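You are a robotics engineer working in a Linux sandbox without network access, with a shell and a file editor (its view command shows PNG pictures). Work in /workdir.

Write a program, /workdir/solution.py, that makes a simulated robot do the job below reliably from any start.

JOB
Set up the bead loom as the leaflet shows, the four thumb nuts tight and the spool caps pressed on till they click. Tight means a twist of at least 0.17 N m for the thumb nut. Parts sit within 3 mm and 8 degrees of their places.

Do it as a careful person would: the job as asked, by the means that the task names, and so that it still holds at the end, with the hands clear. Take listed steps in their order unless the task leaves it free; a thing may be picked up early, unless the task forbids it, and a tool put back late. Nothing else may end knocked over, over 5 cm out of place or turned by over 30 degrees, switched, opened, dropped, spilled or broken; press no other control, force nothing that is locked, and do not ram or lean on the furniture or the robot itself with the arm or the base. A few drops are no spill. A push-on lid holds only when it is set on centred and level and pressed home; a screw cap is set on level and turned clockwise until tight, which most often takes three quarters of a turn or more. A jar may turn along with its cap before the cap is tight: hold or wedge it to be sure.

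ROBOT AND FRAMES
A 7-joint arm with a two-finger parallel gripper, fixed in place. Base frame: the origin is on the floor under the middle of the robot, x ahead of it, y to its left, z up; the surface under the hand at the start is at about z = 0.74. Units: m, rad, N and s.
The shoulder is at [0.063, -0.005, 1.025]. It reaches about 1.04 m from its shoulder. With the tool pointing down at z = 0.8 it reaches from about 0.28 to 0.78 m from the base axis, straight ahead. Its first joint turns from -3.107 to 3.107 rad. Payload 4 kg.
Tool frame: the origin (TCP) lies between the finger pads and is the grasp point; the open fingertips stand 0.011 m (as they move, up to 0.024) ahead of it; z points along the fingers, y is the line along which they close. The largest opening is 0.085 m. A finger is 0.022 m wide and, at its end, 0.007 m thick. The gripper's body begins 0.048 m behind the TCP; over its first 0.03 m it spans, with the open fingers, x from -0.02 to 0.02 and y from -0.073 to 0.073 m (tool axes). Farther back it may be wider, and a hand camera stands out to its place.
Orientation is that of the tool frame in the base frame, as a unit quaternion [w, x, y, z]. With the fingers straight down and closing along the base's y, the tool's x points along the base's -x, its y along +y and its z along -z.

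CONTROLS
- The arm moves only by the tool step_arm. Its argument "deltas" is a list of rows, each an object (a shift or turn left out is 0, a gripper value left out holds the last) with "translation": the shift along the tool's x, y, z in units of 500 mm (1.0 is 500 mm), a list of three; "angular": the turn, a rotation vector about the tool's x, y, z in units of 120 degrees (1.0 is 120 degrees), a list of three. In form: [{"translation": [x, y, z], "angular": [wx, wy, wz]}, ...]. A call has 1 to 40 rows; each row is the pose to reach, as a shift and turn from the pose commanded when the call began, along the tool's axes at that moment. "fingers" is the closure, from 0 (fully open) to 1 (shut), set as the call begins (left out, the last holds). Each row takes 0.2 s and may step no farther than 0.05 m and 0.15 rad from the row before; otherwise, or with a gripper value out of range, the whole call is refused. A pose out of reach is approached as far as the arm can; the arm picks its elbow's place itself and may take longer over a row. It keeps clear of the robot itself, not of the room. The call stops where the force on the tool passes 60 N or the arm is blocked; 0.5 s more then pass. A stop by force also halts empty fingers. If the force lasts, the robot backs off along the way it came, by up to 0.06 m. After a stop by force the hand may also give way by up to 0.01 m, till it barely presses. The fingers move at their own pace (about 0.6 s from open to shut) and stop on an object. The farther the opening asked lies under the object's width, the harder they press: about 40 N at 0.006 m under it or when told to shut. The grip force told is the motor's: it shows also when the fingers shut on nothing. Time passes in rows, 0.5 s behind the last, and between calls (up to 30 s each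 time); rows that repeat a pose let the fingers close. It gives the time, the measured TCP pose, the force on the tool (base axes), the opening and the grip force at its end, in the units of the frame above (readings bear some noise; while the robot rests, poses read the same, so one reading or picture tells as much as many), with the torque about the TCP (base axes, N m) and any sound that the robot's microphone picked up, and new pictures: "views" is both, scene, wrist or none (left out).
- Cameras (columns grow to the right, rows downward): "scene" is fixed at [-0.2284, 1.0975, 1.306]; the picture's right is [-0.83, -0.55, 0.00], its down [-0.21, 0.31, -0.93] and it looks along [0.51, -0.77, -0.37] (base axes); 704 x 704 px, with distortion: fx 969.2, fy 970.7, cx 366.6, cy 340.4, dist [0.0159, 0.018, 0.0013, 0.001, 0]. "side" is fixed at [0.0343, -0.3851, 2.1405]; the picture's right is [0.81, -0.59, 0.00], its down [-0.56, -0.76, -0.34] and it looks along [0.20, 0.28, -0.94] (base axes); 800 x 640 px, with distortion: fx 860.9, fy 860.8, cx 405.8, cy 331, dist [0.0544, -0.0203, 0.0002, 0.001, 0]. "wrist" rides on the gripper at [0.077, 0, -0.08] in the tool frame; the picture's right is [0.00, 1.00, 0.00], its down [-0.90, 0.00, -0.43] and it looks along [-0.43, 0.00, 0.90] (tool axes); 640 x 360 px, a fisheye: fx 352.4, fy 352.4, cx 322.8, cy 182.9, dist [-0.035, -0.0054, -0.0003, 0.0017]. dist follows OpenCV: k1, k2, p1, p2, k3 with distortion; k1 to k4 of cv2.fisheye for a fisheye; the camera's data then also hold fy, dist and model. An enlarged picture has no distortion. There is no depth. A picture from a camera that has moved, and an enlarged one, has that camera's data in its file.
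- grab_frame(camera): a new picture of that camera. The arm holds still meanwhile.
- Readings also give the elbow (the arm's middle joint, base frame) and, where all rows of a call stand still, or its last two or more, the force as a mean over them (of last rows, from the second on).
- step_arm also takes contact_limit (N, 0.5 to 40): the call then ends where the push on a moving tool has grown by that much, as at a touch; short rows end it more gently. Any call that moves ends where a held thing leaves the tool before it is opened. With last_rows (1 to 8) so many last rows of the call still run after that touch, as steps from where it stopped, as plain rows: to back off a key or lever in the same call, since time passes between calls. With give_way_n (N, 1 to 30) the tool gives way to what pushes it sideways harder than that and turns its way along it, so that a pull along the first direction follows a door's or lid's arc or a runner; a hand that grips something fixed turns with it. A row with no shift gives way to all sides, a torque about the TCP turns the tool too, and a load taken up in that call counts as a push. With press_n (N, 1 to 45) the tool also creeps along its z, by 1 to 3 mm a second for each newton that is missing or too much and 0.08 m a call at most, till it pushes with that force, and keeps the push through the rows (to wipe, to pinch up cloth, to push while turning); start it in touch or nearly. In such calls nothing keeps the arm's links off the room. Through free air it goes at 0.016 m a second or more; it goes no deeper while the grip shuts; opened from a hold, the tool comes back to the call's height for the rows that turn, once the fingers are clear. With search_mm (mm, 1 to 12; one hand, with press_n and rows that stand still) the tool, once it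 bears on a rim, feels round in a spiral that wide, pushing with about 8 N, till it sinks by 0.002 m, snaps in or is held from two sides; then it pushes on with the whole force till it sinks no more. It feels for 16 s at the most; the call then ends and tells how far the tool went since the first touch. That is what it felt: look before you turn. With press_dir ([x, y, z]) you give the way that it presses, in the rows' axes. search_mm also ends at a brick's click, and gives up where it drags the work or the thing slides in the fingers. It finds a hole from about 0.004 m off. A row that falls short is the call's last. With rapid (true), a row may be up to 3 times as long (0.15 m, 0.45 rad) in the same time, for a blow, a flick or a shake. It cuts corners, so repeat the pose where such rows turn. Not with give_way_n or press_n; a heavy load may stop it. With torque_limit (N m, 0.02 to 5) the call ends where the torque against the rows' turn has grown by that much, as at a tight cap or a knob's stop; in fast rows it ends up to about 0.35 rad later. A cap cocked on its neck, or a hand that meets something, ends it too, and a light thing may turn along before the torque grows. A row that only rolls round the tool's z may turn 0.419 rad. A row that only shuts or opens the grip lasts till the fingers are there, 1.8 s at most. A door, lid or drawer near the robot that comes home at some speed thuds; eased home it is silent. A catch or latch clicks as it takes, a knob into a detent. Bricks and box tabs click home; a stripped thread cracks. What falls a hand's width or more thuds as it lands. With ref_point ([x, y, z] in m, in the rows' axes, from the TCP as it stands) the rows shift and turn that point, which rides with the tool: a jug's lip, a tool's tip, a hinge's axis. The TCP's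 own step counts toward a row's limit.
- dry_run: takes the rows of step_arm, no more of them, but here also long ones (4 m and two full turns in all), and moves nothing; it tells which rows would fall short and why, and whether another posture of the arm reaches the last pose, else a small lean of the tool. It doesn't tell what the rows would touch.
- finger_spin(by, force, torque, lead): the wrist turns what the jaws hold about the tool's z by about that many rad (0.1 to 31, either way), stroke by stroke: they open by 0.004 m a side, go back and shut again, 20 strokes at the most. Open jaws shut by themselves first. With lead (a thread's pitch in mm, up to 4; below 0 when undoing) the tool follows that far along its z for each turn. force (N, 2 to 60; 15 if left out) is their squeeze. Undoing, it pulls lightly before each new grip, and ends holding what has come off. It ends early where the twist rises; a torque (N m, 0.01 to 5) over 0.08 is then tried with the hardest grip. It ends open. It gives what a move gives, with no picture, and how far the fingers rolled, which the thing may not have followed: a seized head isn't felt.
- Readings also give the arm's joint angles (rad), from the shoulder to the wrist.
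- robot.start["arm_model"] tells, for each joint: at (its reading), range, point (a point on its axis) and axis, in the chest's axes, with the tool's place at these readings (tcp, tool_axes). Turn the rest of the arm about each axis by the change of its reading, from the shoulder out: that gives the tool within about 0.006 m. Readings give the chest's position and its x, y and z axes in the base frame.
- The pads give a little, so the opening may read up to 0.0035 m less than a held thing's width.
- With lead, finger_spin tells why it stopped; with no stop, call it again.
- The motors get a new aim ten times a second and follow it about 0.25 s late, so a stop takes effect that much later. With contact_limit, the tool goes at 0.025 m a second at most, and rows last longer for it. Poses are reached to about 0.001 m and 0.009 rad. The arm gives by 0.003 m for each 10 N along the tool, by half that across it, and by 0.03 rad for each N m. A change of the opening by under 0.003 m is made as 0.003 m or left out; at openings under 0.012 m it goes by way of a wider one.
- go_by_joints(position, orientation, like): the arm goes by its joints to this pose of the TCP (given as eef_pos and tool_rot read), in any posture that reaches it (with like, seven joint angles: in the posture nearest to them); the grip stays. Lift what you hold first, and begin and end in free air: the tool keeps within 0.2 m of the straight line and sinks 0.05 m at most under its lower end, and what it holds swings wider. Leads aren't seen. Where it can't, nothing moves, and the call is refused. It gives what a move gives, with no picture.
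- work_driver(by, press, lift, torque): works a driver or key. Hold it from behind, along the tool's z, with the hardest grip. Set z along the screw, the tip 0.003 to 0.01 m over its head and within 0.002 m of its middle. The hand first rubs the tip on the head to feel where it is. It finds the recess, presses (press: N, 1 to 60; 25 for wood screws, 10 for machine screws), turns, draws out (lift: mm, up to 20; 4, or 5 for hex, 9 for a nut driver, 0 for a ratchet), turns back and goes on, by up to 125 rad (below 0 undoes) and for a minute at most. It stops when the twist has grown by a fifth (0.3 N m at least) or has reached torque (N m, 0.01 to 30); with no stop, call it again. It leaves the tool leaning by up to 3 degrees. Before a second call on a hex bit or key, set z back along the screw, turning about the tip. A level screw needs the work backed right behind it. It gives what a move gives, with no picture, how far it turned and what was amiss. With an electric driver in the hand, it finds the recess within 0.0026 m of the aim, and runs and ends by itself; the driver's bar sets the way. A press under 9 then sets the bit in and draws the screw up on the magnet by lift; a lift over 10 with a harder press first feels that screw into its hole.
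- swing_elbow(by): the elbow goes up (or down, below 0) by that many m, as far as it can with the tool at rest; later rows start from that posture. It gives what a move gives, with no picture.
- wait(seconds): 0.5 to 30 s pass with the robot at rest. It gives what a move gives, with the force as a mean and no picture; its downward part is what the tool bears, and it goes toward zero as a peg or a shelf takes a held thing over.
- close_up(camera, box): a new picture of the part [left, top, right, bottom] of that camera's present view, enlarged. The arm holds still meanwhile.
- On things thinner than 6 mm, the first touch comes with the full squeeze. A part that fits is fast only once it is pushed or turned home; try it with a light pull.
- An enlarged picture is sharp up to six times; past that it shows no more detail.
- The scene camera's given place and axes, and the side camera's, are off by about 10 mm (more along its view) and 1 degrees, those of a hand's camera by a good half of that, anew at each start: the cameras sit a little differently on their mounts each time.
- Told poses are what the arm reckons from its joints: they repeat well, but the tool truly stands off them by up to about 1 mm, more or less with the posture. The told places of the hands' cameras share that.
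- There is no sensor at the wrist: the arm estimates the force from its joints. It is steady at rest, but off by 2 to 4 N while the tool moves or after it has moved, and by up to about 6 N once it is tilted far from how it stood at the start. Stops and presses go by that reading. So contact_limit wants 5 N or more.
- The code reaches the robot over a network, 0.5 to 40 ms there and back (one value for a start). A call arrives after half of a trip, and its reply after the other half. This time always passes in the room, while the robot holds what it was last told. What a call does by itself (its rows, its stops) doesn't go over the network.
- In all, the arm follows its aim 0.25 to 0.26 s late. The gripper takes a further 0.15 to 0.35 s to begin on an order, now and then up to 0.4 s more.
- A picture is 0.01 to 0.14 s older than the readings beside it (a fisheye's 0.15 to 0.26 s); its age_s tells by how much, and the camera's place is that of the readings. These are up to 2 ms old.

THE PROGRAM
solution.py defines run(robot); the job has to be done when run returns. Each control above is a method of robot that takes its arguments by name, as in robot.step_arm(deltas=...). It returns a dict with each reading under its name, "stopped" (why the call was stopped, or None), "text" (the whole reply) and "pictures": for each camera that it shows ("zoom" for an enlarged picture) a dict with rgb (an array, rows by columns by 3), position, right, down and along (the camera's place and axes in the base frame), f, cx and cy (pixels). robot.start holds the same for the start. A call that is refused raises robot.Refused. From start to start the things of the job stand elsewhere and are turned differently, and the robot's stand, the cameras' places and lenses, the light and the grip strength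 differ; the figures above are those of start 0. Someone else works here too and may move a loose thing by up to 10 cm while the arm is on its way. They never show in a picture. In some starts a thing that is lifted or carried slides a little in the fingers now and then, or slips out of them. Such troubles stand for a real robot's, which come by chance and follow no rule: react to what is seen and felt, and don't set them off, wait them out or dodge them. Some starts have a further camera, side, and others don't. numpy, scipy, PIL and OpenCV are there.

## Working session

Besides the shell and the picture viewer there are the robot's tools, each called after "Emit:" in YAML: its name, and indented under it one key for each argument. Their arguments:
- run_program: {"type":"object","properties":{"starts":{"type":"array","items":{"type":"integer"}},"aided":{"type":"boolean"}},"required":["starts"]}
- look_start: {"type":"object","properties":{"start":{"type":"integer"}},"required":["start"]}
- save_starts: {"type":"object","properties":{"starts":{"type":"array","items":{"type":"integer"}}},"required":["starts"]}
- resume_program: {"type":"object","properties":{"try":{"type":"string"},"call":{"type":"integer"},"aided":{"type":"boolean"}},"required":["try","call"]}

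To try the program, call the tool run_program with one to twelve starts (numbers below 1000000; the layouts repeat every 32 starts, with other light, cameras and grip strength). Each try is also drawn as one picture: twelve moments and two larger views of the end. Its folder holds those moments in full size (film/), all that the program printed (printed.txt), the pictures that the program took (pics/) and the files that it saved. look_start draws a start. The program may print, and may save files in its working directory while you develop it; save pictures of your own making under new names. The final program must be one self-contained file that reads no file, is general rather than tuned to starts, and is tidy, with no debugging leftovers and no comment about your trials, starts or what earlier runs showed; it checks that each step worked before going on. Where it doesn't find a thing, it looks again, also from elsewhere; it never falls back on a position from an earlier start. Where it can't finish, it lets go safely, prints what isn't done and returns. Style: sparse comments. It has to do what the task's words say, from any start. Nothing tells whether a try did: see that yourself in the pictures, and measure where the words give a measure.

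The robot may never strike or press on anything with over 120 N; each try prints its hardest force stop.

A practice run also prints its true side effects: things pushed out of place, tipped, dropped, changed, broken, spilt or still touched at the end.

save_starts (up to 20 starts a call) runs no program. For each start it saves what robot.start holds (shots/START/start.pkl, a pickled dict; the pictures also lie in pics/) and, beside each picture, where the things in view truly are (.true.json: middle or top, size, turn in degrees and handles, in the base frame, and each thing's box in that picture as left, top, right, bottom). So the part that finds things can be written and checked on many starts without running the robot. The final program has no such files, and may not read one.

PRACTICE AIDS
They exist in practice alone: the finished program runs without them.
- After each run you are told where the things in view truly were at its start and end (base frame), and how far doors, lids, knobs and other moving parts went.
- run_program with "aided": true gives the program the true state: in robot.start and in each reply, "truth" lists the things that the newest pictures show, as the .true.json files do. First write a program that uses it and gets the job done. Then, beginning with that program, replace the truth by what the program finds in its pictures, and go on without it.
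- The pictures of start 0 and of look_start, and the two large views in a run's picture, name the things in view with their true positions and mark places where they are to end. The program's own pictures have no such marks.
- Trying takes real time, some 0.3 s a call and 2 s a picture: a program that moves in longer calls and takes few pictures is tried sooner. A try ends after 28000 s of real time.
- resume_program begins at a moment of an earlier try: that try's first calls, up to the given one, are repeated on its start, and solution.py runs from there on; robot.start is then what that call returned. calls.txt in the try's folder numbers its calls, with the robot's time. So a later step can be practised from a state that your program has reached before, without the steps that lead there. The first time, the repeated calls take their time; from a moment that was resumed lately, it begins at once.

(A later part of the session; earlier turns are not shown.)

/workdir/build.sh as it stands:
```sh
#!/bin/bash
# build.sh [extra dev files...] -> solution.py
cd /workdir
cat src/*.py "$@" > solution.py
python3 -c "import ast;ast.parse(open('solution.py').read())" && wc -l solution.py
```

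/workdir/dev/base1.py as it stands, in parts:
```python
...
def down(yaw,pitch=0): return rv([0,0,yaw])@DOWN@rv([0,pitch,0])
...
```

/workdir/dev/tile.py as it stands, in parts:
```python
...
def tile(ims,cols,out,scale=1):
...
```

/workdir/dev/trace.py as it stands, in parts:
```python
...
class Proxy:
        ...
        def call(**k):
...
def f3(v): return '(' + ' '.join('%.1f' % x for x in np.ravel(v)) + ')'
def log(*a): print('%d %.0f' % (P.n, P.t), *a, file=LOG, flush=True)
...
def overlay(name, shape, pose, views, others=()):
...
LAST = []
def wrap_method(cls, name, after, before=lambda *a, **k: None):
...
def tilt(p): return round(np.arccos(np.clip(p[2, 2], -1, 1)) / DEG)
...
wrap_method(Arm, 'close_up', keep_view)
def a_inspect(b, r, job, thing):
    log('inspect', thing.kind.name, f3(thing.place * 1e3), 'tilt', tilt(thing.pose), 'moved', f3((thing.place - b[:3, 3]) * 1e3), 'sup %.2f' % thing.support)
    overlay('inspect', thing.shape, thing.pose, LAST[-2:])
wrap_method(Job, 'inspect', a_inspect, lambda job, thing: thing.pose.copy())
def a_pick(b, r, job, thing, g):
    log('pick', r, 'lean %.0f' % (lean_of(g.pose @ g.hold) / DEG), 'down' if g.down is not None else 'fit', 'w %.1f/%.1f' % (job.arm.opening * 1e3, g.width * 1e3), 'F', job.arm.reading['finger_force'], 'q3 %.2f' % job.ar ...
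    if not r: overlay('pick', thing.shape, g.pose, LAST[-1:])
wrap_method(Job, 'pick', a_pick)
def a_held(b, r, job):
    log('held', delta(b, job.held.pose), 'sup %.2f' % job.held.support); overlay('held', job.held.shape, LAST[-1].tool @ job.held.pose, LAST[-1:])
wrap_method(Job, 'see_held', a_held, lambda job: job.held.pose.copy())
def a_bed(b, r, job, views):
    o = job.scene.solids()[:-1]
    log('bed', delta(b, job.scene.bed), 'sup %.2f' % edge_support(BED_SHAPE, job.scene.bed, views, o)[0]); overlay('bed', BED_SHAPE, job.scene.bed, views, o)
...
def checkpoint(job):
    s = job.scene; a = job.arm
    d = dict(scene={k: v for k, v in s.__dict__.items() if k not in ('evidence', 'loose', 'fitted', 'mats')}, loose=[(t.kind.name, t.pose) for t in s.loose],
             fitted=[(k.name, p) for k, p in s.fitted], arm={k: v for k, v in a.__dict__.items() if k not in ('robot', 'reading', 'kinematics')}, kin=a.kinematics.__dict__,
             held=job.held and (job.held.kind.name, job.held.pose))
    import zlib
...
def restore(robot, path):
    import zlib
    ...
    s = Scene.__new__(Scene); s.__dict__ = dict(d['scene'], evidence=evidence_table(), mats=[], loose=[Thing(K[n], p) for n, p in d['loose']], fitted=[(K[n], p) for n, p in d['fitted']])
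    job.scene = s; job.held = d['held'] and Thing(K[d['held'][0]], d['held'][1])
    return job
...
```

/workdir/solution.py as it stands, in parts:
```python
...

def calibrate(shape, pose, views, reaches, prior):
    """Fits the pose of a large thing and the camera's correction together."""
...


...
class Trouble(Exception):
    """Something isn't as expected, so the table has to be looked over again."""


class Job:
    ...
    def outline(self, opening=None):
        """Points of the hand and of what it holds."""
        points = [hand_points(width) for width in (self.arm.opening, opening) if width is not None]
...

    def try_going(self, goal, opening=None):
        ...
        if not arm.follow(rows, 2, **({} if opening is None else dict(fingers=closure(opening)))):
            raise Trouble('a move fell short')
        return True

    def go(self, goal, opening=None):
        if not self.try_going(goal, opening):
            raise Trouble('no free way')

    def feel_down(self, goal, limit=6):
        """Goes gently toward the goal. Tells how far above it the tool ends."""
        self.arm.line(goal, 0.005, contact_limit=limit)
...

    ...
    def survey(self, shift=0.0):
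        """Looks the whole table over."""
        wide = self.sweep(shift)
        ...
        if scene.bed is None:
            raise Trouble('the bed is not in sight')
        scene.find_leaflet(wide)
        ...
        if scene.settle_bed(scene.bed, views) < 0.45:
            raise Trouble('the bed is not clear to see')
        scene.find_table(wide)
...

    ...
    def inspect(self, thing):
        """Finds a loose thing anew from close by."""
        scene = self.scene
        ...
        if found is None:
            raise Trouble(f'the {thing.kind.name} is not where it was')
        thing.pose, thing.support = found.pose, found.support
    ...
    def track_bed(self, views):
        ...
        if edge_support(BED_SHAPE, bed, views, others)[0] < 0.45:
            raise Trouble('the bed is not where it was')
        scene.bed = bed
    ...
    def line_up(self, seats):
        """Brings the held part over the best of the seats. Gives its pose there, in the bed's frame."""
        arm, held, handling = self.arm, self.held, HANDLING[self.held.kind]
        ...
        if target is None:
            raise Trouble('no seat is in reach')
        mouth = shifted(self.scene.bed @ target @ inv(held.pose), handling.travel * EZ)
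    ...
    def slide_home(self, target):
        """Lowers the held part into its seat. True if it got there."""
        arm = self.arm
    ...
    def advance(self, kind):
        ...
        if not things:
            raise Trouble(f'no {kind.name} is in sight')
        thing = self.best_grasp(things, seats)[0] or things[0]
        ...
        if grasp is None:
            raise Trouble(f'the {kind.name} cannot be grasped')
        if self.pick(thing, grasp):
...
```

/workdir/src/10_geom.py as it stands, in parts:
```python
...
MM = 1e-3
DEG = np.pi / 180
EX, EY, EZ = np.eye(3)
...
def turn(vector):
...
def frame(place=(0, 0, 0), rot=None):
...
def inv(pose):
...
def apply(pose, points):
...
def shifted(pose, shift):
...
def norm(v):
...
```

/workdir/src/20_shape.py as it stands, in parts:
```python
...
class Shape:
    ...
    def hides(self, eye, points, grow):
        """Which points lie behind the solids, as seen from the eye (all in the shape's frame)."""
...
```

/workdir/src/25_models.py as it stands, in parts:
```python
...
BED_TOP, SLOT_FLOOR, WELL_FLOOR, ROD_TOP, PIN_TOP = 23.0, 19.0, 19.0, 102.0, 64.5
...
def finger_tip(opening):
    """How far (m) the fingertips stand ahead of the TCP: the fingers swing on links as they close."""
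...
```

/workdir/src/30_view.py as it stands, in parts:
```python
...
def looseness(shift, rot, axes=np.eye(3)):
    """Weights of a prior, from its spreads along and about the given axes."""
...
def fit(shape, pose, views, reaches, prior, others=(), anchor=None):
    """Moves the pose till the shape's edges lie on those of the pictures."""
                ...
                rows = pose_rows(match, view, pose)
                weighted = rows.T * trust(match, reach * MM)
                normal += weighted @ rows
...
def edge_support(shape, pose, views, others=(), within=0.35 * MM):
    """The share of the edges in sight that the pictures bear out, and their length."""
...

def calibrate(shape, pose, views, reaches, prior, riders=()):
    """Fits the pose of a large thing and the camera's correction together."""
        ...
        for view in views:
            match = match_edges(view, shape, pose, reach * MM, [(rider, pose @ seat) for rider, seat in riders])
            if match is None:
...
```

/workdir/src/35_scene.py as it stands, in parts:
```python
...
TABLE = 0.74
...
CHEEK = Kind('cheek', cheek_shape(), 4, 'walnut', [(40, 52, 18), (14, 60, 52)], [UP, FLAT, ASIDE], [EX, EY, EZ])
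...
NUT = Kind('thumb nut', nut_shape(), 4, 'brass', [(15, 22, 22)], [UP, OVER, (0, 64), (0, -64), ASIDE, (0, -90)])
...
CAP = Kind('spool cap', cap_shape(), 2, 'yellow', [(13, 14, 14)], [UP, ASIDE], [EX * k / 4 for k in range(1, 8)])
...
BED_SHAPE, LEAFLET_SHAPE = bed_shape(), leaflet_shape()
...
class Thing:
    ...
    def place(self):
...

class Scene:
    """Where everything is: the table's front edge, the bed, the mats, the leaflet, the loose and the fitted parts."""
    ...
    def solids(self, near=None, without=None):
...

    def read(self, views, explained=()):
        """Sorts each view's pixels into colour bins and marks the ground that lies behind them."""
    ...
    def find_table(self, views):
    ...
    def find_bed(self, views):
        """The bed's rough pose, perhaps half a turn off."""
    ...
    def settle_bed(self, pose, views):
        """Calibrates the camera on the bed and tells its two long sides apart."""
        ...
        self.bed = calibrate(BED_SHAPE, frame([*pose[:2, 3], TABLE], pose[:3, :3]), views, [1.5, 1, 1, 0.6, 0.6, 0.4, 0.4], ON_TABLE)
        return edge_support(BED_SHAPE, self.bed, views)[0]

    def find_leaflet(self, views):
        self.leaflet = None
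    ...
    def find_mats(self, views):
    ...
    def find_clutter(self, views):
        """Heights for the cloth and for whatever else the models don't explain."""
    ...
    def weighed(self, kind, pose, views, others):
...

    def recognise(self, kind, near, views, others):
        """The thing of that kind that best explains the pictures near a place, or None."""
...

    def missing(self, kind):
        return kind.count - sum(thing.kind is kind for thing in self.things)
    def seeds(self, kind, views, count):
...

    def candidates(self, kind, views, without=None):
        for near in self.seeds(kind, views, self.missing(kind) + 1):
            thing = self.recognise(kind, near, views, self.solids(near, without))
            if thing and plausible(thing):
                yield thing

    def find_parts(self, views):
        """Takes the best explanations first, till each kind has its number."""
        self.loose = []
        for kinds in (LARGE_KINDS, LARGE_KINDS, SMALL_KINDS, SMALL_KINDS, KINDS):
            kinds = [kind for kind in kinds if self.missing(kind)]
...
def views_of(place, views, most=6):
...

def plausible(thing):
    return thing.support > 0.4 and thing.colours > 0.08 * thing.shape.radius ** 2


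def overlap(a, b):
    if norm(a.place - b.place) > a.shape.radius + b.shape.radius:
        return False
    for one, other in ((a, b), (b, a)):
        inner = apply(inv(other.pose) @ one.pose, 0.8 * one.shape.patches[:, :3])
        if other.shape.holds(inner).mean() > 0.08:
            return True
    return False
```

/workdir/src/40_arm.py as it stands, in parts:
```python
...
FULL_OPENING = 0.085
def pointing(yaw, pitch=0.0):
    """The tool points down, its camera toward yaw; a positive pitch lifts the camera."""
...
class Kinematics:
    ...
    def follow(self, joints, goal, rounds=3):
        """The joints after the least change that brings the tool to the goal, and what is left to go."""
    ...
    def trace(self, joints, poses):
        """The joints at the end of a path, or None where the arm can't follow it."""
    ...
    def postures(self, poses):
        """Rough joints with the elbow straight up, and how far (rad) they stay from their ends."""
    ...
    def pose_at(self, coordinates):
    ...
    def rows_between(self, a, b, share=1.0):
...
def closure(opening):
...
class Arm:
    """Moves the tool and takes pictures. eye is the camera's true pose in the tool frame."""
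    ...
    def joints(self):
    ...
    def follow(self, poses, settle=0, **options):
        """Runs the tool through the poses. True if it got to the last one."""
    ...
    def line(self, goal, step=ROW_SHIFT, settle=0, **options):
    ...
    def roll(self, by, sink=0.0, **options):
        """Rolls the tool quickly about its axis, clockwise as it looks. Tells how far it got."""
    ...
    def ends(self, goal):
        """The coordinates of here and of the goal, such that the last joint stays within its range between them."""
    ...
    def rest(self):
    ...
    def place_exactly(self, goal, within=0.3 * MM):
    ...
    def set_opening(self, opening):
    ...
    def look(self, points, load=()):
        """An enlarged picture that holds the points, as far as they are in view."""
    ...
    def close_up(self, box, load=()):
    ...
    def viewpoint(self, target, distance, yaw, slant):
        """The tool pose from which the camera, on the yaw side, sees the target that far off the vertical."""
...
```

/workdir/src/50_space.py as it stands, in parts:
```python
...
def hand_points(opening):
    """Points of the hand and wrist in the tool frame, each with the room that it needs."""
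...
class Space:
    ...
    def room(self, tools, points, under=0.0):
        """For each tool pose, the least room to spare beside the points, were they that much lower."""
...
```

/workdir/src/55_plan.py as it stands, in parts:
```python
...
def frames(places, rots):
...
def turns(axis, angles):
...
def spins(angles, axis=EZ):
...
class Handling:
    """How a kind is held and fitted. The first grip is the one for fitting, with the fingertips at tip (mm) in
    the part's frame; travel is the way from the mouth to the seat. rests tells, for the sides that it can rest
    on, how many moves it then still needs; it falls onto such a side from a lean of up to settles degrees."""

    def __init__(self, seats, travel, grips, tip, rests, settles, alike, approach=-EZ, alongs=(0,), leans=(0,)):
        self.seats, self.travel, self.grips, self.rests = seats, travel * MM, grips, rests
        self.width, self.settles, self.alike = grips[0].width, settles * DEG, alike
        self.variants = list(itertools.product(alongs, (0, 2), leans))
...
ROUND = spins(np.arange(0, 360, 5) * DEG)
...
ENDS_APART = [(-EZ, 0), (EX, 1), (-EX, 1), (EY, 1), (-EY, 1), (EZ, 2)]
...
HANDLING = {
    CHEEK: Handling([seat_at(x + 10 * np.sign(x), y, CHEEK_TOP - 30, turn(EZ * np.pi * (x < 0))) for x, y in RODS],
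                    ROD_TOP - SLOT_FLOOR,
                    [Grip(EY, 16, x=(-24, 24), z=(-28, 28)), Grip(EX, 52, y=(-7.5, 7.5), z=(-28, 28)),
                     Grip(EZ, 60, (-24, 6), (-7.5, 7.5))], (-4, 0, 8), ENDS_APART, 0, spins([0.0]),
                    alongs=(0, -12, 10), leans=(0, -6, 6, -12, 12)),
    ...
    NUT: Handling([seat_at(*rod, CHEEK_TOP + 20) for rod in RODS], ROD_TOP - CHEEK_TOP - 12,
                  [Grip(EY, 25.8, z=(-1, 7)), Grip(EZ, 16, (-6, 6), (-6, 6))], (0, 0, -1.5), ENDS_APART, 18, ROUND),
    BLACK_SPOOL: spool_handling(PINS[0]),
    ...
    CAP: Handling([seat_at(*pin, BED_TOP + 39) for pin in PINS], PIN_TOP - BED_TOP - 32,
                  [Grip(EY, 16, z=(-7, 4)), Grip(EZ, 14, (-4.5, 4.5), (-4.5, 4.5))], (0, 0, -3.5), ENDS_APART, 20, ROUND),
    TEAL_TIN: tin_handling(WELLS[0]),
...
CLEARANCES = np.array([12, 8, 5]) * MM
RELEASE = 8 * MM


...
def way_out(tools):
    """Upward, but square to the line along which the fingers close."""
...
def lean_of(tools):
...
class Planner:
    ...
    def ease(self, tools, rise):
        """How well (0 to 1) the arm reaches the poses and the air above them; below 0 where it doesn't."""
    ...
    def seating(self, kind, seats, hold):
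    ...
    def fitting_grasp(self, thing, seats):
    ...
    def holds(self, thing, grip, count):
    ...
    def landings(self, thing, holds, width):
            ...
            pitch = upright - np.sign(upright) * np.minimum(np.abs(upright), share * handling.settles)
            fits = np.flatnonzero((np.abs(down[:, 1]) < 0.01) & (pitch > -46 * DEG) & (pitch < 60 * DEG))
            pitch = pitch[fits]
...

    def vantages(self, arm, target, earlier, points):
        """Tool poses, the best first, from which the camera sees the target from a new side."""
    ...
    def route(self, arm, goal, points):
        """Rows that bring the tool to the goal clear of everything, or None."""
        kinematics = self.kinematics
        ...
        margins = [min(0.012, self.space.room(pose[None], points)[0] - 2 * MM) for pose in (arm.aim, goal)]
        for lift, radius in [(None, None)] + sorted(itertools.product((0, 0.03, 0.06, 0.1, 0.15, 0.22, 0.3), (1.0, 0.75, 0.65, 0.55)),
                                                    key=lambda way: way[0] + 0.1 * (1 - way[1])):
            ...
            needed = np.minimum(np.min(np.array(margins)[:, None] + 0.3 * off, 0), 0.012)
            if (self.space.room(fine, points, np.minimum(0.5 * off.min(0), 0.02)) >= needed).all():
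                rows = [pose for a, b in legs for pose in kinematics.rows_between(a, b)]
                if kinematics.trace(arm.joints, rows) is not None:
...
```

```bash
cd /workdir; grep -v "^[0-9]* [0-9]*    !" runs/012_start28/log.txt | cut -c1-150; grep "   !" runs/012_start28/log.txt | cut -c1-100,190-260 | head -40
```

```text
57 54 survey n 18 fix (-4.5 -2.3 -2.1)(0.6 0.4 0.0) bed (434.9 35.8 739.3)
62 82 inspect cheek (596.1 184.1 769.4) tilt 0 moved (-0.4 -1.7 -0.2) sup 0.78
68 91 pick True lean 0 fit w 15.8/16.0 F 19.4 q3 0.45
72 95 bed (-0.2 -1.6 -0.5)(-0.0 -0.0 -0.0) sup 0.76
73 95 held (-0.8 -0.0 0.2)(-0.3 -0.5 -0.1) sup 0.79
80 106 slide False off (-0.4 -0.5 -4.1)(-0.0 -0.1 -0.1) F (0.3 2.5 -0.9)
86 113 bed (0.1 0.7 1.0)(-0.0 -0.0 0.0) sup 0.78
87 113 held (-0.4 0.0 0.2)(-0.0 0.0 -0.2) sup 0.84
94 120 slide False off (1.1 -1.0 -80.1)(-0.3 0.3 -0.3) F (-0.1 -0.8 0.1)
99 124 bed (0.3 -0.2 0.4)(-0.0 -0.0 0.0) sup 0.75
100 124 held (-0.2 0.0 0.1)(0.0 -0.6 -0.1) sup 0.83
107 135 slide True off (-0.9 0.4 1.4)(-0.2 -0.3 0.0) F (-1.5 1.0 1.0)
109 138 -- done cheek 1
113 145 inspect cheek (635.8 277.2 768.8) tilt 0 moved (-0.8 -1.2 -0.4) sup 0.81
119 153 pick True lean 0 fit w 15.8/16.0 F 19.8 q3 0.04
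123 158 bed (-0.3 1.1 -0.3)(-0.0 0.0 -0.1) sup 0.78
124 158 held (-0.4 -0.1 -0.0)(-0.3 -0.4 -0.0) sup 0.83
130 168 slide True off (-0.2 0.5 0.7)(-0.0 -0.0 0.0) F (-0.4 -1.1 1.9)
132 170 -- done cheek 2
136 177 inspect cheek (375.0 445.2 778.1) tilt 0 moved (-0.3 -0.5 -0.1) sup 0.81
142 185 pick True lean 0 fit w 15.8/16.0 F 19.6 q3 0.05
146 190 bed (-0.1 -0.6 -0.9)(-0.0 0.0 0.0) sup 0.76
147 190 held (-0.3 -0.0 0.0)(-0.4 0.1 -0.1) sup 0.81
154 200 slide True off (-0.4 0.1 0.3)(-0.1 -0.0 -0.3) F (-4.2 -1.9 1.1)
156 203 -- done cheek 3
160 209 inspect cheek (520.7 398.2 778.4) tilt 0 moved (-0.0 -1.1 0.0) sup 0.81
166 220 pick True lean 0 fit w 15.8/16.0 F 19.3 q3 0.26
170 224 bed (-0.1 0.3 0.8)(0.1 0.0 -0.1) sup 0.80
171 224 held (-0.7 -0.2 0.4)(0.2 -0.6 -0.3) sup 0.83
178 236 slide True off (-0.0 0.2 0.3)(0.1 0.2 0.1) F (0.2 0.6 -0.2)
180 238 -- done cheek 4
184 245 inspect roller (393.6 352.8 759.9) tilt 90 moved (-0.5 -0.4 -0.2) sup 0.58
190 253 pick True lean 0 fit w 22.1/22.0 F 18.8 q3 -0.27
194 258 bed (-0.0 -0.5 0.1)(-0.0 -0.0 -0.0) sup 0.74
195 258 held (-0.2 -0.1 0.4)(0.0 0.4 -0.1) sup 0.73
200 265 slide True off (-0.1 0.1 0.9)(-0.0 0.1 0.1) F (0.2 -0.2 3.4)
202 268 -- done roller 5
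206 273 inspect roller (446.4 352.0 758.9) tilt 90 moved (-1.7 -1.8 -1.2) sup 0.68
212 281 pick True lean 0 fit w 21.5/22.0 F 18.4 q3 -0.22
216 286 bed (0.3 -0.1 0.4)(-0.1 -0.0 0.1) sup 0.79
217 286 held (-0.1 -0.1 -0.1)(-0.0 1.0 -0.4) sup 0.64
224 295 slide True off (0.7 -0.2 0.6)(-0.0 0.1 0.1) F (0.2 -1.4 1.5)
226 298 -- done roller 6
230 304 inspect bridge (511.8 -285.7 754.9) tilt 0 moved (-1.6 -1.3 0.8) sup 0.77
237 316 pick True lean 0 fit w 18.2/18.0 F 20.4 q3 0.62
243 325 bed (-0.2 0.3 0.1)(-0.0 -0.0 -0.1) sup 0.87
244 325 held (-0.2 -0.1 0.6)(-0.0 0.2 -0.2) sup 0.82
251 333 slide True off (0.1 0.5 0.3)(0.1 -0.1 0.3) F (1.0 -0.7 2.6)
253 336 -- done bridge 7
257 343 inspect bridge (583.5 -338.2 753.6) tilt 1 moved (-2.3 -0.3 1.2) sup 0.83
263 351 pick True lean 1 fit w 18.2/18.0 F 19.9 q3 0.18
267 357 bed (0.1 -0.5 -0.8)(-0.0 -0.0 -0.0) sup 0.76
268 357 held (-0.2 -0.1 0.0)(-0.0 -0.1 -0.2) sup 0.82
275 366 slide True off (-0.7 -0.2 0.9)(-0.2 0.2 0.6) F (-1.8 1.3 3.8)
277 369 -- done bridge 8
277 369 cpu 45
54 51    ! swing_elbow out of reach, approached as far as the arm can: row 1 F [0.4, -0.1, 0.4] w 0.
58 78    ! swing_elbow out of reach, approached as far as the arm can: row 1 F [0.0, -0.2, 0.9] w 0.
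80 106    ! step_arm stopped in row 18: the force on the tool changed by as much as was asked; the c w 0.0158
82 110    ! swing_elbow out of reach, approached as far as the arm can: row 1 F [0.7, 1.5, 0.0] w 0.
94 120    ! step_arm stopped in row 3: the force on the tool changed by as much as was asked; the co 0.0158
107 135    ! step_arm stopped in row 18: the force on the tool changed by as much as was asked; the ] w 0.0158
130 168    ! step_arm stopped in row 18: the force on the tool changed by as much as was asked; the  w 0.0158
178 236    ! step_arm stopped in row 18: the force on the tool changed by as much as was asked; the  w 0.0158
224 295    ! step_arm stopped in row 5: the force on the tool changed by as much as was asked; the c] w 0.0215
238 317    ! swing_elbow out of reach, approached as far as the arm can: row 1 F [-1.1, 0.2, 1.5] w 
```

```bash
cd /workdir; cat > /tmp/sub.py <<'EOF'
def sub(path, old, new, count=1):
    path = '/workdir/' + path
    s = open(path).read(); assert old in s, (path, old); open(path, 'w').write(s.replace(old, new, count))
def between(path, start, end, new):
    path = '/workdir/' + path
    s = open(path).read(); a = s.index(start); b = s.index(end, a) if end else len(s); open(path, 'w').write(s[:a] + new + s[b:])
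EOF
cp /tmp/sub.py dev/sub.py
cat > /tmp/e.py <<'EOF'
exec(open('/workdir/dev/sub.py').read())
V = 'src/30_view.py'
sub(V, "def calibrate(shape, pose, views, reaches, prior, riders=()):", "def calibrate(shape, pose, views, reaches, prior):")
sub(V, """reach * MM, [(rider, pose @ seat) for rider, seat in riders])""", "reach * MM)")
S = 'src/35_scene.py'
sub(S, """    def find_leaflet(self, views):""", """    def follow_bed(self, poses, views, reaches):
        \"\"\"Fits the bed, with what is on it, from each of the poses. True if the best fit convinces.\"\"\"
        found = []
        for pose in poses:
            others = [(kind.shape, pose @ seat) for kind, seat in self.fitted] + [(thing.shape, thing.pose) for thing in self.loose]
            pose = fit(BED_SHAPE, pose, views, reaches, looseness([8 * MM, 8 * MM, MM], [0.002, 0.002, 0.05]), others)
            found.append((edge_support(BED_SHAPE, pose, views, others)[0], pose))
        support, pose = max(found, key=lambda pair: pair[0])
        if support > 0.45:
            self.bed = pose
        return support > 0.45

    def find_leaflet(self, views):""")
sub(S, """        return edge_support(BED_SHAPE, self.bed, views)[0]
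""", """        return edge_support(BED_SHAPE, self.bed, views)[0] > 0.45
""")
between(S, "    def recognise(self", "    def missing(self", '''    def refined(self, kind, pose, level, views, others):
        prior = looseness([4 * MM, 4 * MM, 0.5 * MM], [0.005, 0.005, 0.2]) if level else looseness(3 * MM, 0.2)
        rough = fit(kind.shape, pose, views, [3, 2.5, 2, 1.5], prior, others)
        for flip in kind.flips:
            yield self.weighed(kind, fit(kind.shape, rough @ flip, views, [1.5, 1, 0.7, 0.5], prior, others, pose @ flip), views, others)

    def recognise(self, kind, near, views, others, hint=None):
        """The thing of that kind that best explains the pictures near a place, or None."""
        views = views_of(near, views)
        if not views:
            return None
        guesses = list(self.guesses(kind, near, views))
        least = 0.6 * max([0.0] + [merit for merit, _, _ in guesses])
        starts = [(pose, level) for merit, pose, level in guesses if merit > least] + [(hint, False)] * (hint is not None)
        return best_of(thing for pose, level in starts for thing in self.refined(kind, pose, level, views, others))

    def confirm(self, kind, poses, views, others):
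        """The thing of that kind that clearly lies at one of the poses, or None."""
        views = views_of(poses[0][:3, 3], views)
        poses = [fit(kind.shape, pose, views, [2, 1.5, 1, 0.7, 0.5, 0.4], looseness(2 * MM, 0.05), others) for pose in poses]
        things = [self.weighed(kind, pose, views, others) for pose in poses if views]
        return best_of(thing for thing in things if thing.support > 0.55 and plausible(thing))

''')
between(S, "    def candidates(self", "    def find_parts(self", '''    def candidates(self, kind, views, without=None):
        for near in self.seeds(kind, views, self.missing(kind) + 1):
            thing = self.recognise(kind, near, views, self.solids(near, without))
            if thing:
                yield thing

''')
sub(S, '''        self.loose = []
        for kinds in''', '''        for kinds in''')
between(S, "def plausible(thing):", "def overlap", '''def plausible(thing):
    colours = thing.colours / thing.shape.radius ** 2
    return (thing.support > 0.4 and colours > 0.08) or (thing.support > 0.55 and colours > -0.1)


def best_of(things):
    thing = max(things, key=lambda thing: thing.merit, default=None)
    return thing if thing and plausible(thing) else None


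''')
P = 'src/55_plan.py'
sub(P, '''    the part's frame; travel is the way from the mouth to the seat. rests tells, for the sides that it can rest
    on, how many moves it then still needs; it falls onto such a side from a lean of up to settles degrees."""

    def __init__(self, seats, travel, grips, tip, rests, settles, alike, approach=-EZ, alongs=(0,), leans=(0,)):
        self.seats, self.travel, self.grips, self.rests = seats, travel * MM, grips, rests
''', '''    the part's frame. travel is the way from the mouth to the seat; the last proud mm of it take screwing or
    pressing. rests tells, for the sides that it can rest on, how many moves it then still needs; it falls onto
    such a side from a lean of up to settles degrees. alike holds the turns that leave it the same."""

    def __init__(self, seats, travel, grips, tip, rests, settles, alike, approach=-EZ, alongs=(0,), leans=(0,), proud=0):
        self.seats, self.travel, self.proud, self.grips, self.rests = seats, travel * MM, proud * MM, grips, rests
''')
sub(P, "(0, 0, -1.5), ENDS_APART, 18, ROUND),", "(0, 0, -1.8), ENDS_APART, 18, ROUND, proud=5.5),")
sub(P, "(0, 0, -3.5), ENDS_APART, 20, ROUND),", "(0, 0, -3.5), ENDS_APART, 20, ROUND, proud=4),")
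sub(P, "np.abs(down[:, 1]) < 0.01)", "np.abs(down[:, 1]) < 0.04)")
sub(P, '''    def vantages(self''', '''    def uprights(self, place, opening):
        """Tool poses all round, straight down at a place, and which of them have room."""
        yaws = np.arctan2(place[1], place[0]) + np.linspace(2.4, -2.4, 49)
        tools = frames(np.tile(place, (len(yaws), 1)), turns(EZ, yaws) @ pointing(0))
        return tools, (self.space.room(tools, hand_points(opening)) > MM) & (self.ease(tools, 0.03) > 0)

    def vantages(self''')
sub(P, '''            if (self.space.room(fine, points, np.minimum(0.5 * off.min(0), 0.02)) >= needed).all():
''', '''            lowest = fine[:, 2, 3] + (points[:, :3] @ fine[:, 2, :3].T).min(0)
            high = lowest >= np.minimum(np.min(bottoms[:, None] + 0.4 * off, 0) - 4 * MM, TABLE + FLIGHT)
            if high.all() and (self.space.room(fine, points, np.minimum(0.5 * off.min(0), 0.02)) >= needed).all():
''')
sub(P, '''        for lift, radius in [(None''', '''        bottoms = np.array([apply(pose, points[:, :3])[:, 2].min() for pose in (arm.aim, goal)])
        for lift, radius in [(None''')
sub(P, "RELEASE = 8 * MM\n", "RELEASE, FLIGHT = 8 * MM, 80 * MM\n")
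sub(P, '''"""Rows that bring the tool to the goal clear of everything, or None."""''', '''"""Rows that bring the tool to the goal clear of everything, even of a part that has been moved, or None."""''')
EOF
python3 /tmp/e.py
cat > src/60_job.py <<'EOF'


# ---------------------------------------------------------------- the job

SURVEY_HEIGHT = 1.10
SQUEEZE = 7 * MM
PITCH, THREAD = 1 * MM, 6.2 * 2 * np.pi
BALL = np.array(list(itertools.product((-1, 1), repeat=3))) * 0.75
SLIDES = list(itertools.product(np.arange(-9, 10, 3) * MM, np.arange(-8, 13, 4) * MM, np.arange(-24, 25, 8) * DEG))


class Trouble(Exception):
    """Something isn't as expected, so the table has to be looked over again."""


class Job:
    def __init__(self, robot):
        self.arm = Arm(robot)
        self.random = np.random.default_rng(0)
        self.scene = self.held = None
        self.calibrated = False
        self.planners = {}

    # ------------------------------------------------------------ moving

    def planner(self, without=None):
        scene = self.scene
        key = b''.join(pose.round(3).tobytes() for _, pose in scene.solids(without=without))
        if key not in self.planners:
            self.planners = dict(list(self.planners.items())[-3:])
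            self.planners[key] = Planner(self.arm.kinematics, scene, self.random, without)
        return self.planners[key]

    def outline(self, opening=None):
        """Points of the hand and of what it holds."""
        points = [hand_points(width) for width in (self.arm.opening, opening) if width is not None]
        if self.held:
            rims = apply(self.held.pose, self.held.shape.rims)
            points.append(np.c_[rims, np.full(len(rims), MM)])
        return np.vstack(points)

    def grips(self, width):
        return -4 * MM < self.arm.opening - width < 2 * MM

    def check_hold(self):
        if self.held and ('left the tool' in self.arm.reading['text'] or not self.grips(self.held.width)):
            self.arm.set_opening(self.held.width - SQUEEZE)
            if self.arm.opening < self.held.width - 4 * MM:
                name, self.held = self.held.kind.name, None
                raise Trouble(f'the {name} slipped out of the fingers')

    def try_going(self, goal, opening=None):
        arm = self.arm
        if abs(arm.joints[2]) > 0.6:
            arm.call('swing_elbow', by=0.3)
        rows = self.planner().route(arm, goal, self.outline(opening))
        if rows is None:
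            return False
        arrived = arm.follow(rows, 2, **({} if opening is None else dict(fingers=closure(opening))))
        self.check_hold()
        if not arrived:
            raise Trouble('a move fell short')
        return True

    def go(self, goal, opening=None):
        if not self.try_going(goal, opening):
            raise Trouble('no free way')

    def feel_down(self, goal, limit=6):
        """Goes gently toward the goal. Tells how far above it the tool ends."""
        self.arm.line(goal, 0.005, contact_limit=limit)
        return self.arm.tool[2, 3] - goal[2, 3]

    def back_off(self, by=0.05):
        self.arm.line(shifted(self.arm.aim, by * way_out(self.arm.aim)), 0.015)

    def let_go(self):
        """Opens the fingers and leaves the part where it is."""
        arm, held = self.arm, self.held
        arm.rest()
        thing = Thing(held.kind, arm.tool @ held.pose)
        arm.set_opening(min(arm.opening + RELEASE, FULL_OPENING))
        self.scene.loose.append(thing)
        self.held = None
        self.back_off()
        return thing

    # ------------------------------------------------------------ looking

    def sweep(self, shift):
        arm, views = self.arm, []
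        for yaw, azimuths in ((90, np.linspace(62, -40, 6)), (-90, np.linspace(-62, 40, 6))):
            for azimuth in azimuths:
                goal = arm.kinematics.pose_at([0.52 + shift, azimuth * DEG, SURVEY_HEIGHT, 0, 0, yaw * DEG])
                if not views and self.scene:
                    self.go(goal, FULL_OPENING)
                elif not views:
                    arm.line(shifted(arm.aim, (SURVEY_HEIGHT - arm.aim[2, 3]) * EZ), fingers=0.0)
                arm.follow(arm.kinematics.rows_between(*arm.ends(goal)), 2)
                views += [arm.close_up(box) for box in ([70, 0, 330, 260], [316, 0, 576, 260])]
        return views

    def circle_bed(self):
        arm, views = self.arm, []
        middle = self.scene.bed[:3, 3] + 0.03 * EZ
        for yaw, slant in ((-2.7, 35), (-1.5, 5), (-1.5, 38), (0.0, 0), (1.5, 38), (2.7, 5)):
            for distance in (0.36, 0.42):
                goal = arm.viewpoint(middle, distance, np.arctan2(middle[1], middle[0]) + yaw, slant * DEG)
                clear = self.planner().space.room(goal[None], self.outline(), 0.04)[0] > 0.04
                if clear and arm.kinematics.postures(goal)[1] > 0.03 and self.try_going(goal):
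                    views += [arm.close_up(box) for box in ([90, 0, 340, 250], [306, 0, 556, 250])]
                    break
        return views

    def survey(self, shift=0.0):
        """Looks the whole table over."""
        wide = self.sweep(shift)
        scene, before = Scene(wide), self.scene
        scene.find_table(wide)
        rough = scene.find_bed(wide)
        if self.calibrated:
            scene.bed, scene.fitted = before.bed, before.fitted
            poses = [before.bed] + [rough @ half for half in spins([0, np.pi]) if rough is not None]
            scene.follow_bed(poses, wide, [10, 10, 7, 5, 4, 3, 2, 1.5, 1])
        elif rough is None:
            raise Trouble('the bed is not in sight')
        else:
            scene.bed = rough
        scene.find_leaflet(wide)
        self.scene, self.planners = scene, {}
        views = wide + self.circle_bed()
        if self.calibrated:
            self.track_bed(views)
        elif not scene.settle_bed(scene.bed, views):
            raise Trouble('the bed is not clear to see')
        self.calibrated = True
        scene.find_table(wide)
        scene.find_leaflet(wide)
        scene.find_mats(wide)
        scene.find_clutter(wide)
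        self.find_seated(views)
        scene.find_parts(views)
        scene.find_clutter(wide)
        self.planners = {}

    def find_seated(self, views):
        """Looks for parts that sit in seats which aren't yet known to be taken."""
        scene, kind = self.scene, self.next_kind()
        scene.read(views, scene.things)
        for seat in self.open_seats(kind) if kind else []:
            thing = scene.confirm(kind, [shifted(scene.bed @ seat, rise * MM * EZ) for rise in (0, 2.5, 5)], views, scene.solids())
            if thing:
                scene.loose.append(thing)

    def views_around(self, thing):
        """Close pictures of a thing from two sides."""
        views, others = [], self.scene.solids(thing.place, thing)
        marks = thing.place + 0.5 * thing.shape.radius * BALL * [1, 1, 0.3]
        for _ in range(2):
            vantages = self.planner().vantages(self.arm, thing.place, views, self.outline())
            for tool, eye in itertools.islice(vantages, 200):
                hidden = np.any([shape.hides(apply(inv(pose), eye), apply(inv(pose), marks), 0) for shape, pose in others], 0)
                if hidden.mean() < 0.3 and self.try_going(tool):
                    views.append(self.arm.look(thing.place + (thing.shape.radius + 22 * MM) * BALL))
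                    break
        self.scene.read(views, [other for other in self.scene.things if other is not thing])
        return views

    def inspect(self, thing):
        """Finds a loose thing anew from close by."""
        scene, views = self.scene, self.views_around(thing)
        others, found = scene.solids(thing.place, thing), None
        if scene.on_bed(thing.place):
            found = scene.confirm(thing.kind, [thing.pose], views, others)
        found = (found or scene.recognise(thing.kind, thing.place, views, others, thing.pose)
                 or best_of(scene.candidates(thing.kind, views, thing)))
        if found is None:
            raise Trouble(f'the {thing.kind.name} is not where it was')
        thing.pose, thing.support = found.pose, found.support
        if scene.on_bed(thing.place):
            self.track_bed(views)

    def see_held(self):
        """Finds how the part lies between the fingers, where it may have slid."""
        held, shape = self.held, self.held.shape
        self.arm.rest()
        self.check_hold()
        view = self.arm.look(apply(self.arm.tool @ held.pose, shape.rims * (1 + 8 * MM / shape.radius)))
        tool, others = view.tool, self.scene.solids(view.tool[:3, 3])
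        firm = looseness(np.array([2, 0.3, 1]) * MM, [0.008, 0.06, 0.008], tool[:3, :3])

        def fitted(pose, reaches):
            pose = fit(shape, pose, [view], reaches, firm, others)
            return edge_support(shape, pose, [view], others)[0], pose

        found = [fitted(tool @ held.pose, [1.5, 1, 0.7, 0.5, 0.35, 0.3])]
        if found[0][0] < 0.72:
            pad = frame(0.015 * EZ)
            rough = [fitted(tool @ pad @ frame([x, 0, z], turn(EY * pitch)) @ inv(pad) @ held.pose, [2, 1.3, 0.8]) for x, z, pitch in SLIDES]
            for _, pose in sorted(rough, key=lambda pair: -pair[0])[:5]:
                support, pose = fitted(pose, [1, 0.7, 0.5, 0.35, 0.3])
                found.append((support - 0.04, pose))
        held.support, pose = max(found, key=lambda pair: pair[0])
        if held.support < 0.42:
            raise Trouble(f'the {held.kind.name} is not clear to see in the fingers')
        held.pose = inv(tool) @ pose

    def track_bed(self, views):
        if not self.scene.follow_bed([self.scene.bed], views, [3, 2, 1.5, 1, 0.6, 0.4, 0.3]):
            raise Trouble('the bed is not where it was')

    # ------------------------------------------------------------ handling

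    def pick(self, thing, grasp):
        arm, scene, shape = self.arm, self.scene, thing.shape
        way = way_out(grasp.pose @ grasp.hold)
        self.go(shifted(grasp.pose @ grasp.hold, 0.05 * way), grasp.opening)
        view = arm.look(thing.place + (shape.radius + 12 * MM) * BALL)
        others = scene.solids(thing.place, thing)
        pose = fit(shape, grasp.pose, [view], [2, 1.5, 1, 0.7, 0.5], looseness([1.5 * MM, 1.5 * MM, 0.6 * MM], 0.01), others)
        if edge_support(shape, pose, [view], others)[0] < 0.6 * thing.support:
            return False
        goal = pose @ grasp.hold
        arm.line(shifted(goal, 0.04 * way))
        if self.feel_down(goal) < 2.5 * MM:
            arm.set_opening(grasp.width - SQUEEZE)
            if self.grips(grasp.width):
                scene.loose.remove(thing)
                self.held = Held(thing.kind, inv(grasp.hold), grasp.width)
                self.held.pose[::2, 3] = (inv(arm.tool) @ pose)[::2, 3]
                rods = TABLE + (ROD_TOP + 10) * MM - apply(pose, shape.rims)[:, 2].min()
                self.back_off(max(0.05, rods * scene.on_bed(thing.place)))
                return True
            arm.set_opening(grasp.opening)
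        self.back_off()
        return False

    def set_down(self):
        """Sets the held part down in a free place, as near to upright as it can get."""
        arm, held = self.arm, self.held
        thing, hold = Thing(held.kind, arm.tool @ held.pose), inv(held.pose)
        worth, *landing = self.planner().landings(thing, hold[None], held.width)[0]
        if not np.isfinite(worth):
            landing = 0.0, self.outline()[:, 2].max(), 0
        goal = self.planner().spot(thing, hold, held.width, *landing)
        if goal is None:
            raise Trouble('there is no free place')
        self.go(shifted(goal, 0.03 * EZ))
        arm.rest()
        self.feel_down(goal)
        self.let_go()

    def line_up(self, seats):
        """Brings the held part over the best of the seats. Gives its pose there, in the bed's frame."""
        arm, held, handling = self.arm, self.held, HANDLING[self.held.kind]
        _, _, target = self.planner().seating(held.kind, seats, inv(held.pose))
        if target is None:
            raise Trouble('no seat is in reach')
        mouth = shifted(self.scene.bed @ target @ inv(held.pose), handling.travel * EZ)
        for rise in np.arange(0.02, 0.12, 0.01):
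            stops = np.array([shifted(mouth, rise * EZ + side * mouth[:3, 1]) for side in (0.025, 0, -0.025)])
            if (self.planner().space.room(stops, self.outline(), 0.012) > 0.006).all():
                break
        sides = sorted(stops[::2], key=lambda stop: norm(stop[:3, 3] - arm.tool[:3, 3]))
        around = self.scene.bed[:3, 3] * EZ + mouth[:3, 3] * [1, 1, 0] + [0.1, 0.1, 0.06] * BALL + 0.06 * EZ
        self.go(sides[0])
        views = [arm.look(around, [(held.shape, held.pose)])]
        arm.line(sides[1], settle=2)
        views.append(arm.look(around, [(held.shape, held.pose)]))
        self.see_held()
        self.track_bed(views)
        _, _, target = self.planner().seating(held.kind, [target], inv(held.pose))
        if target is None:
            raise Trouble(f'the {held.kind.name} has slid too far in the fingers')
        mouth = shifted(self.scene.bed @ target @ inv(held.pose), handling.travel * EZ)
        arm.line(shifted(mouth, rise * EZ))
        self.feel_down(shifted(mouth, 4 * MM * EZ))
        arm.place_exactly(shifted(mouth, 4 * MM * EZ))
        return target

    def jiggle(self, pivot, radius):
        """Works the held part to and fro under a light push."""
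        arm = self.arm
        start, lever = arm.aim, frame(pivot)
        phases = np.linspace(0, 4 * np.pi, 21)
        circles = [lever @ frame([size * np.cos(phase), size * np.sin(phase), -2.5 * MM], turn(EZ * 2 * DEG * np.sin(1.5 * phase)))
                   for phase, size in zip(phases, radius * np.sin(phases / 4) ** 2)]
        arm.follow([circle @ inv(lever) @ start for circle in circles], 1)

    def slide_home(self, target):
        """Lowers the held part into its seat. True if it got there."""
        arm, held, handling = self.arm, self.held, HANDLING[self.held.kind]
        home, above = shifted(self.scene.bed @ target, handling.proud * EZ), arm.aim
        left = (above @ held.pose)[2, 3] - home[2, 3]
        for _ in range(4):
            way = [left]
            while way[-1] > -1.5 * MM:
                careful = way[-1] < 7 * MM or way[-1] > handling.travel - handling.proud - 3 * MM
                way.append(way[-1] - (1.5 * MM if careful else 5 * MM))
            start = frame([*above[:2, 3], arm.aim[2, 3]], above[:3, :3])
            arm.follow([shifted(start, (z - left) * EZ) for z in way[1:] or way], contact_limit=8)
            self.see_held()
            before, left = left, (arm.tool @ held.pose)[2, 3] - home[2, 3]
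            at_mouth = left > handling.travel - handling.proud - 2 * MM
            if left < 2 * MM:
                return True
            if at_mouth and before - left < MM:
                return False
            self.jiggle(apply(home, [-10 * MM * (held.kind is CHEEK), 0, 0]), 2.5 * MM if at_mouth else 1.2 * MM)
            arm.rest()
            left = (arm.tool @ held.pose)[2, 3] - home[2, 3]
        return False

    def fit_held(self, seats):
        for _ in range(3):
            target = self.line_up(seats)
            if self.slide_home(target):
                return self.inspect(self.let_go())
            self.lift_clear()
        raise Trouble(f'the {self.held.kind.name} does not go in')

    def lift_clear(self):
        """Lifts the hand, and what it holds, above the rods."""
        arm = self.arm
        lowest = apply(arm.tool, self.outline()[:, :3])[:, 2].min()
        arm.line(shifted(arm.aim, max(TABLE + (ROD_TOP + 15) * MM - lowest, 0.01) * EZ), 0.015)

    # ------------------------------------------------------------ securing

    def tighten(self, nut, seat):
        """Runs the nut down its rod, stroke by stroke, and turns it tight."""
        arm, handling = self.arm, HANDLING[NUT]
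        opening, lowest = handling.width + 10 * MM, (self.scene.bed @ seat @ handling.grasp)[2, 3]
        tools, free = self.planner(nut).uprights(np.r_[nut.place[:2], lowest], opening)
        first, last = longest_run(free, 30)
        start, stroke = tools[first], 0.1 * (last - first)
        if stroke < 0.5:
            raise Trouble('there is no room to turn the nut')
        height = np.clip(nut.place[2] - (self.scene.bed @ seat)[2, 3], 0, handling.proud)
        self.go(shifted(start, 0.03 * EZ), opening)
        arm.rest()
        self.feel_down(shifted(start, height * EZ))
        turned = 0.0
        while turned < THREAD:
            arm.rest()
            arm.line(shifted(start, max(height - turned * PITCH / (2 * np.pi), 0) * EZ), settle=1)
            arm.set_opening(0.0)
            got = arm.roll(stroke, PITCH * stroke / (2 * np.pi), torque_limit=0.3)
            arm.set_opening(opening)
            arm.roll(-got)
            turned += got
            if self.hook(turned, got, stroke): break
        self.back_off()

    def press(self, cap, seat):
        """Presses the cap down with the shut fingertips till it clicks."""
        arm = self.arm
        top = cap.place + (cap.shape.high[2] + finger_tip(0.0)) * EZ
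        tools, free = self.planner(cap).uprights(top - HANDLING[CAP].proud * EZ, 0.0)
        if not free.any():
            raise Trouble('there is no room to press the cap')
        goal = shifted(tools[longest_run(free, 0)[0]], HANDLING[CAP].proud * EZ)
        self.go(shifted(goal, 0.02 * EZ), 0.0)
        arm.place_exactly(shifted(goal, 0.006 * EZ))
        self.feel_down(shifted(goal, -2 * MM * EZ))
        clicks = arm.clicks
        for force in (15, 25, 35, 45):
            arm.call('step_arm', deltas=[{}] * 10, press_n=force)
            if arm.clicks > clicks:
                break
        self.back_off(0.07)
        arm.rest()

    # ------------------------------------------------------------ the order of things

    def open_seats(self, kind):
        taken = [pose[:3, 3] for other, pose in self.scene.fitted if other is kind]
        return [seat for seat in HANDLING[kind].seats if all(norm(seat[:3, 3] - place) > 0.02 for place in taken)]

    def next_kind(self):
        return next((kind for kind in HANDLING if self.open_seats(kind)), None)

    def sits_in(self, thing, seat):
        handling = HANDLING[thing.kind]
        off = inv(self.scene.bed) @ thing.pose
        shift = off[:3, 3] - seat[:3, 3]
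        shift[2] -= np.clip(shift[2], 0, handling.proud)
        alike = np.einsum('kij,ij->k', (seat @ handling.alike)[:, :3, :3], off[:3, :3]).max()
        return norm(shift) < 2.3 * MM and alike > 1 + 2 * np.cos(6 * DEG)

    def best_grasp(self, things, seats):
        for plan in (lambda thing: self.planner(thing).fitting_grasp(thing, seats), lambda thing: self.planner(thing).moving_grasp(thing)):
            options = [(thing, grasp) for thing in things for grasp in [plan(thing)] if grasp]
            if options:
                return max(options, key=lambda option: option[1].worth)
        return None, None

    def advance(self, kind):
        """Brings one part of that kind a step nearer to being fitted."""
        scene, seats = self.scene, self.open_seats(kind)
        things = [thing for thing in scene.loose if thing.kind is kind]
        for thing, seat in itertools.product(things, seats):
            if self.sits_in(thing, seat):
                if HANDLING[kind].proud:
                    (self.tighten if kind is NUT else self.press)(thing, seat)
                scene.loose.remove(thing)
                scene.fitted.append((kind, seat))
                return
        if not things:
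            raise Trouble(f'no {kind.name} is in sight')
        thing = self.best_grasp(things, seats)[0] or things[0]
        self.inspect(thing)
        grasp = self.best_grasp([thing], seats)[1]
        if grasp is None:
            raise Trouble(f'the {kind.name} cannot be grasped')
        if self.pick(thing, grasp):
            if grasp.down is None:
                self.fit_held(seats)
            else:
                self.see_held()
                self.set_down()

    def hook(self, *a): return False

    def work(self):
        self.survey()
        while self.next_kind():
            self.advance(self.next_kind())


def longest_run(free, most):
    """The ends of the longest run of free places, cut down to that length, and as near to the middle as can be."""
    runs = [(first, last) for first in range(len(free)) for last in range(first, min(first + most + 1, len(free)))
            if free[first:last + 1].all()]
    return max(runs, key=lambda run: (run[1] - run[0], -abs(sum(run) + 1 - len(free))), default=(0, 0))


def run(robot):
    Job(robot).work()
EOF
cat > /tmp/e.py <<'EOF'
exec(open('/workdir/dev/sub.py').read())
S = 'src/35_scene.py'
sub(S, '''class Scene:''', '''class Held(Thing):
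    """A part between the fingers; its pose is in the tool frame."""

    def __init__(self, kind, pose, width):
        super().__init__(kind, pose)
        self.width = width


class Scene:''')
sub(S, '''    def read(self, views''', '''    def on_bed(self, place):
        return bool((np.abs(apply(inv(self.bed), place)) < BED_SHAPE.high + 5 * MM)[:2].all())

    def read(self, views''')
T = 'dev/trace.py'
between(T, "def a_inspect", "def a_pick", '''def a_inspect(b, r, job, thing):
    S = job.scene; extra = ''
    if S.on_bed(thing.place):
        off = inv(S.bed) @ thing.pose; seat = min(HANDLING[thing.kind].seats, key=lambda s: norm(s[:3, 3] - off[:3, 3]))
        extra = 'SEAT %s %s' % (f3((off - seat)[:3, 3] * 1e3), job.sits_in(thing, seat))
    log('inspect', thing.kind.name, f3(thing.place * 1e3), 'tilt', tilt(thing.pose), 'moved', f3((thing.place - b[:3, 3]) * 1e3), 'sup %.2f' % thing.support, extra)
    overlay('inspect', thing.shape, thing.pose, LAST[-2:], S.solids(thing.place, thing))
wrap_method(Job, 'inspect', a_inspect, lambda job, thing: thing.pose.copy())
wrap_method(Job, 'jiggle', lambda b, r, job, p, rad: log('jiggle', rad, 'sank %.1f' % ((b - job.arm.tool[2, 3]) * 1e3), job.arm.force), lambda job, *a: job.arm.tool[2, 3])
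wrap_method(Job, 'set_down', lambda b, r, job: log('set down', f3(job.scene.loose[-1].place * 1e3), 'tilt', tilt(job.scene.loose[-1].pose), 'lean %.0f' % (lean_of(job.arm.tool) / DEG)))
wrap_method(Arm, 'roll', lambda b, r, arm, by, *a, **k: by > 0 and log('roll %.2f of %.2f' % (r, by), 'z %.1f' % (arm.tool[2, 3] * 1e3), 'q', f3(arm.joints[[1, 2, 6]]), 'F', arm.force, 'T', arm.reading['wrist_torque'][2], arm.reading['finger_force']))
wrap_method(Scene, 'confirm', lambda b, r, s, kind, *a: r and log('confirm', kind.name, 'sup %.2f col %.2f' % (r.support, r.colours / r.shape.radius ** 2)))
''')
sub(T, "held=job.held and (job.held.kind.name, job.held.pose))", "held=job.held and (job.held.kind.name, job.held.pose, job.held.width))")
sub(T, "job.held = d['held'] and Thing(K[d['held'][0]], d['held'][1])", "job.held = d['held'] and Held(K[d['held'][0]], *d['held'][1:]); job.calibrated = True; job.arm.clicks = 0")
sub(T, "loose=[(t.kind.name, t.pose) for t in s.loose]", "loose=[(t.kind.name, t.pose) for t in s.loose], sups=[t.support for t in s.loose]")
sub(T, "    job.scene = s;", "    for t, v in zip(s.loose, d.get('sups', [])): t.support = v\n    job.scene = s;")
EOF
python3 /tmp/e.py
cat > /tmp/x.py <<'EOF'
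def hook(job, turned, got, stroke):
    log('turned %.1f' % turned)
    if len(job.scene.fitted) == 8 and turned > 32: checkpoint(job)
    return got < stroke - .5 and turned > 30
Job.hook = hook
EOF
./build.sh dev/trace.py /tmp/x.py
```

```text
2129 solution.py
```

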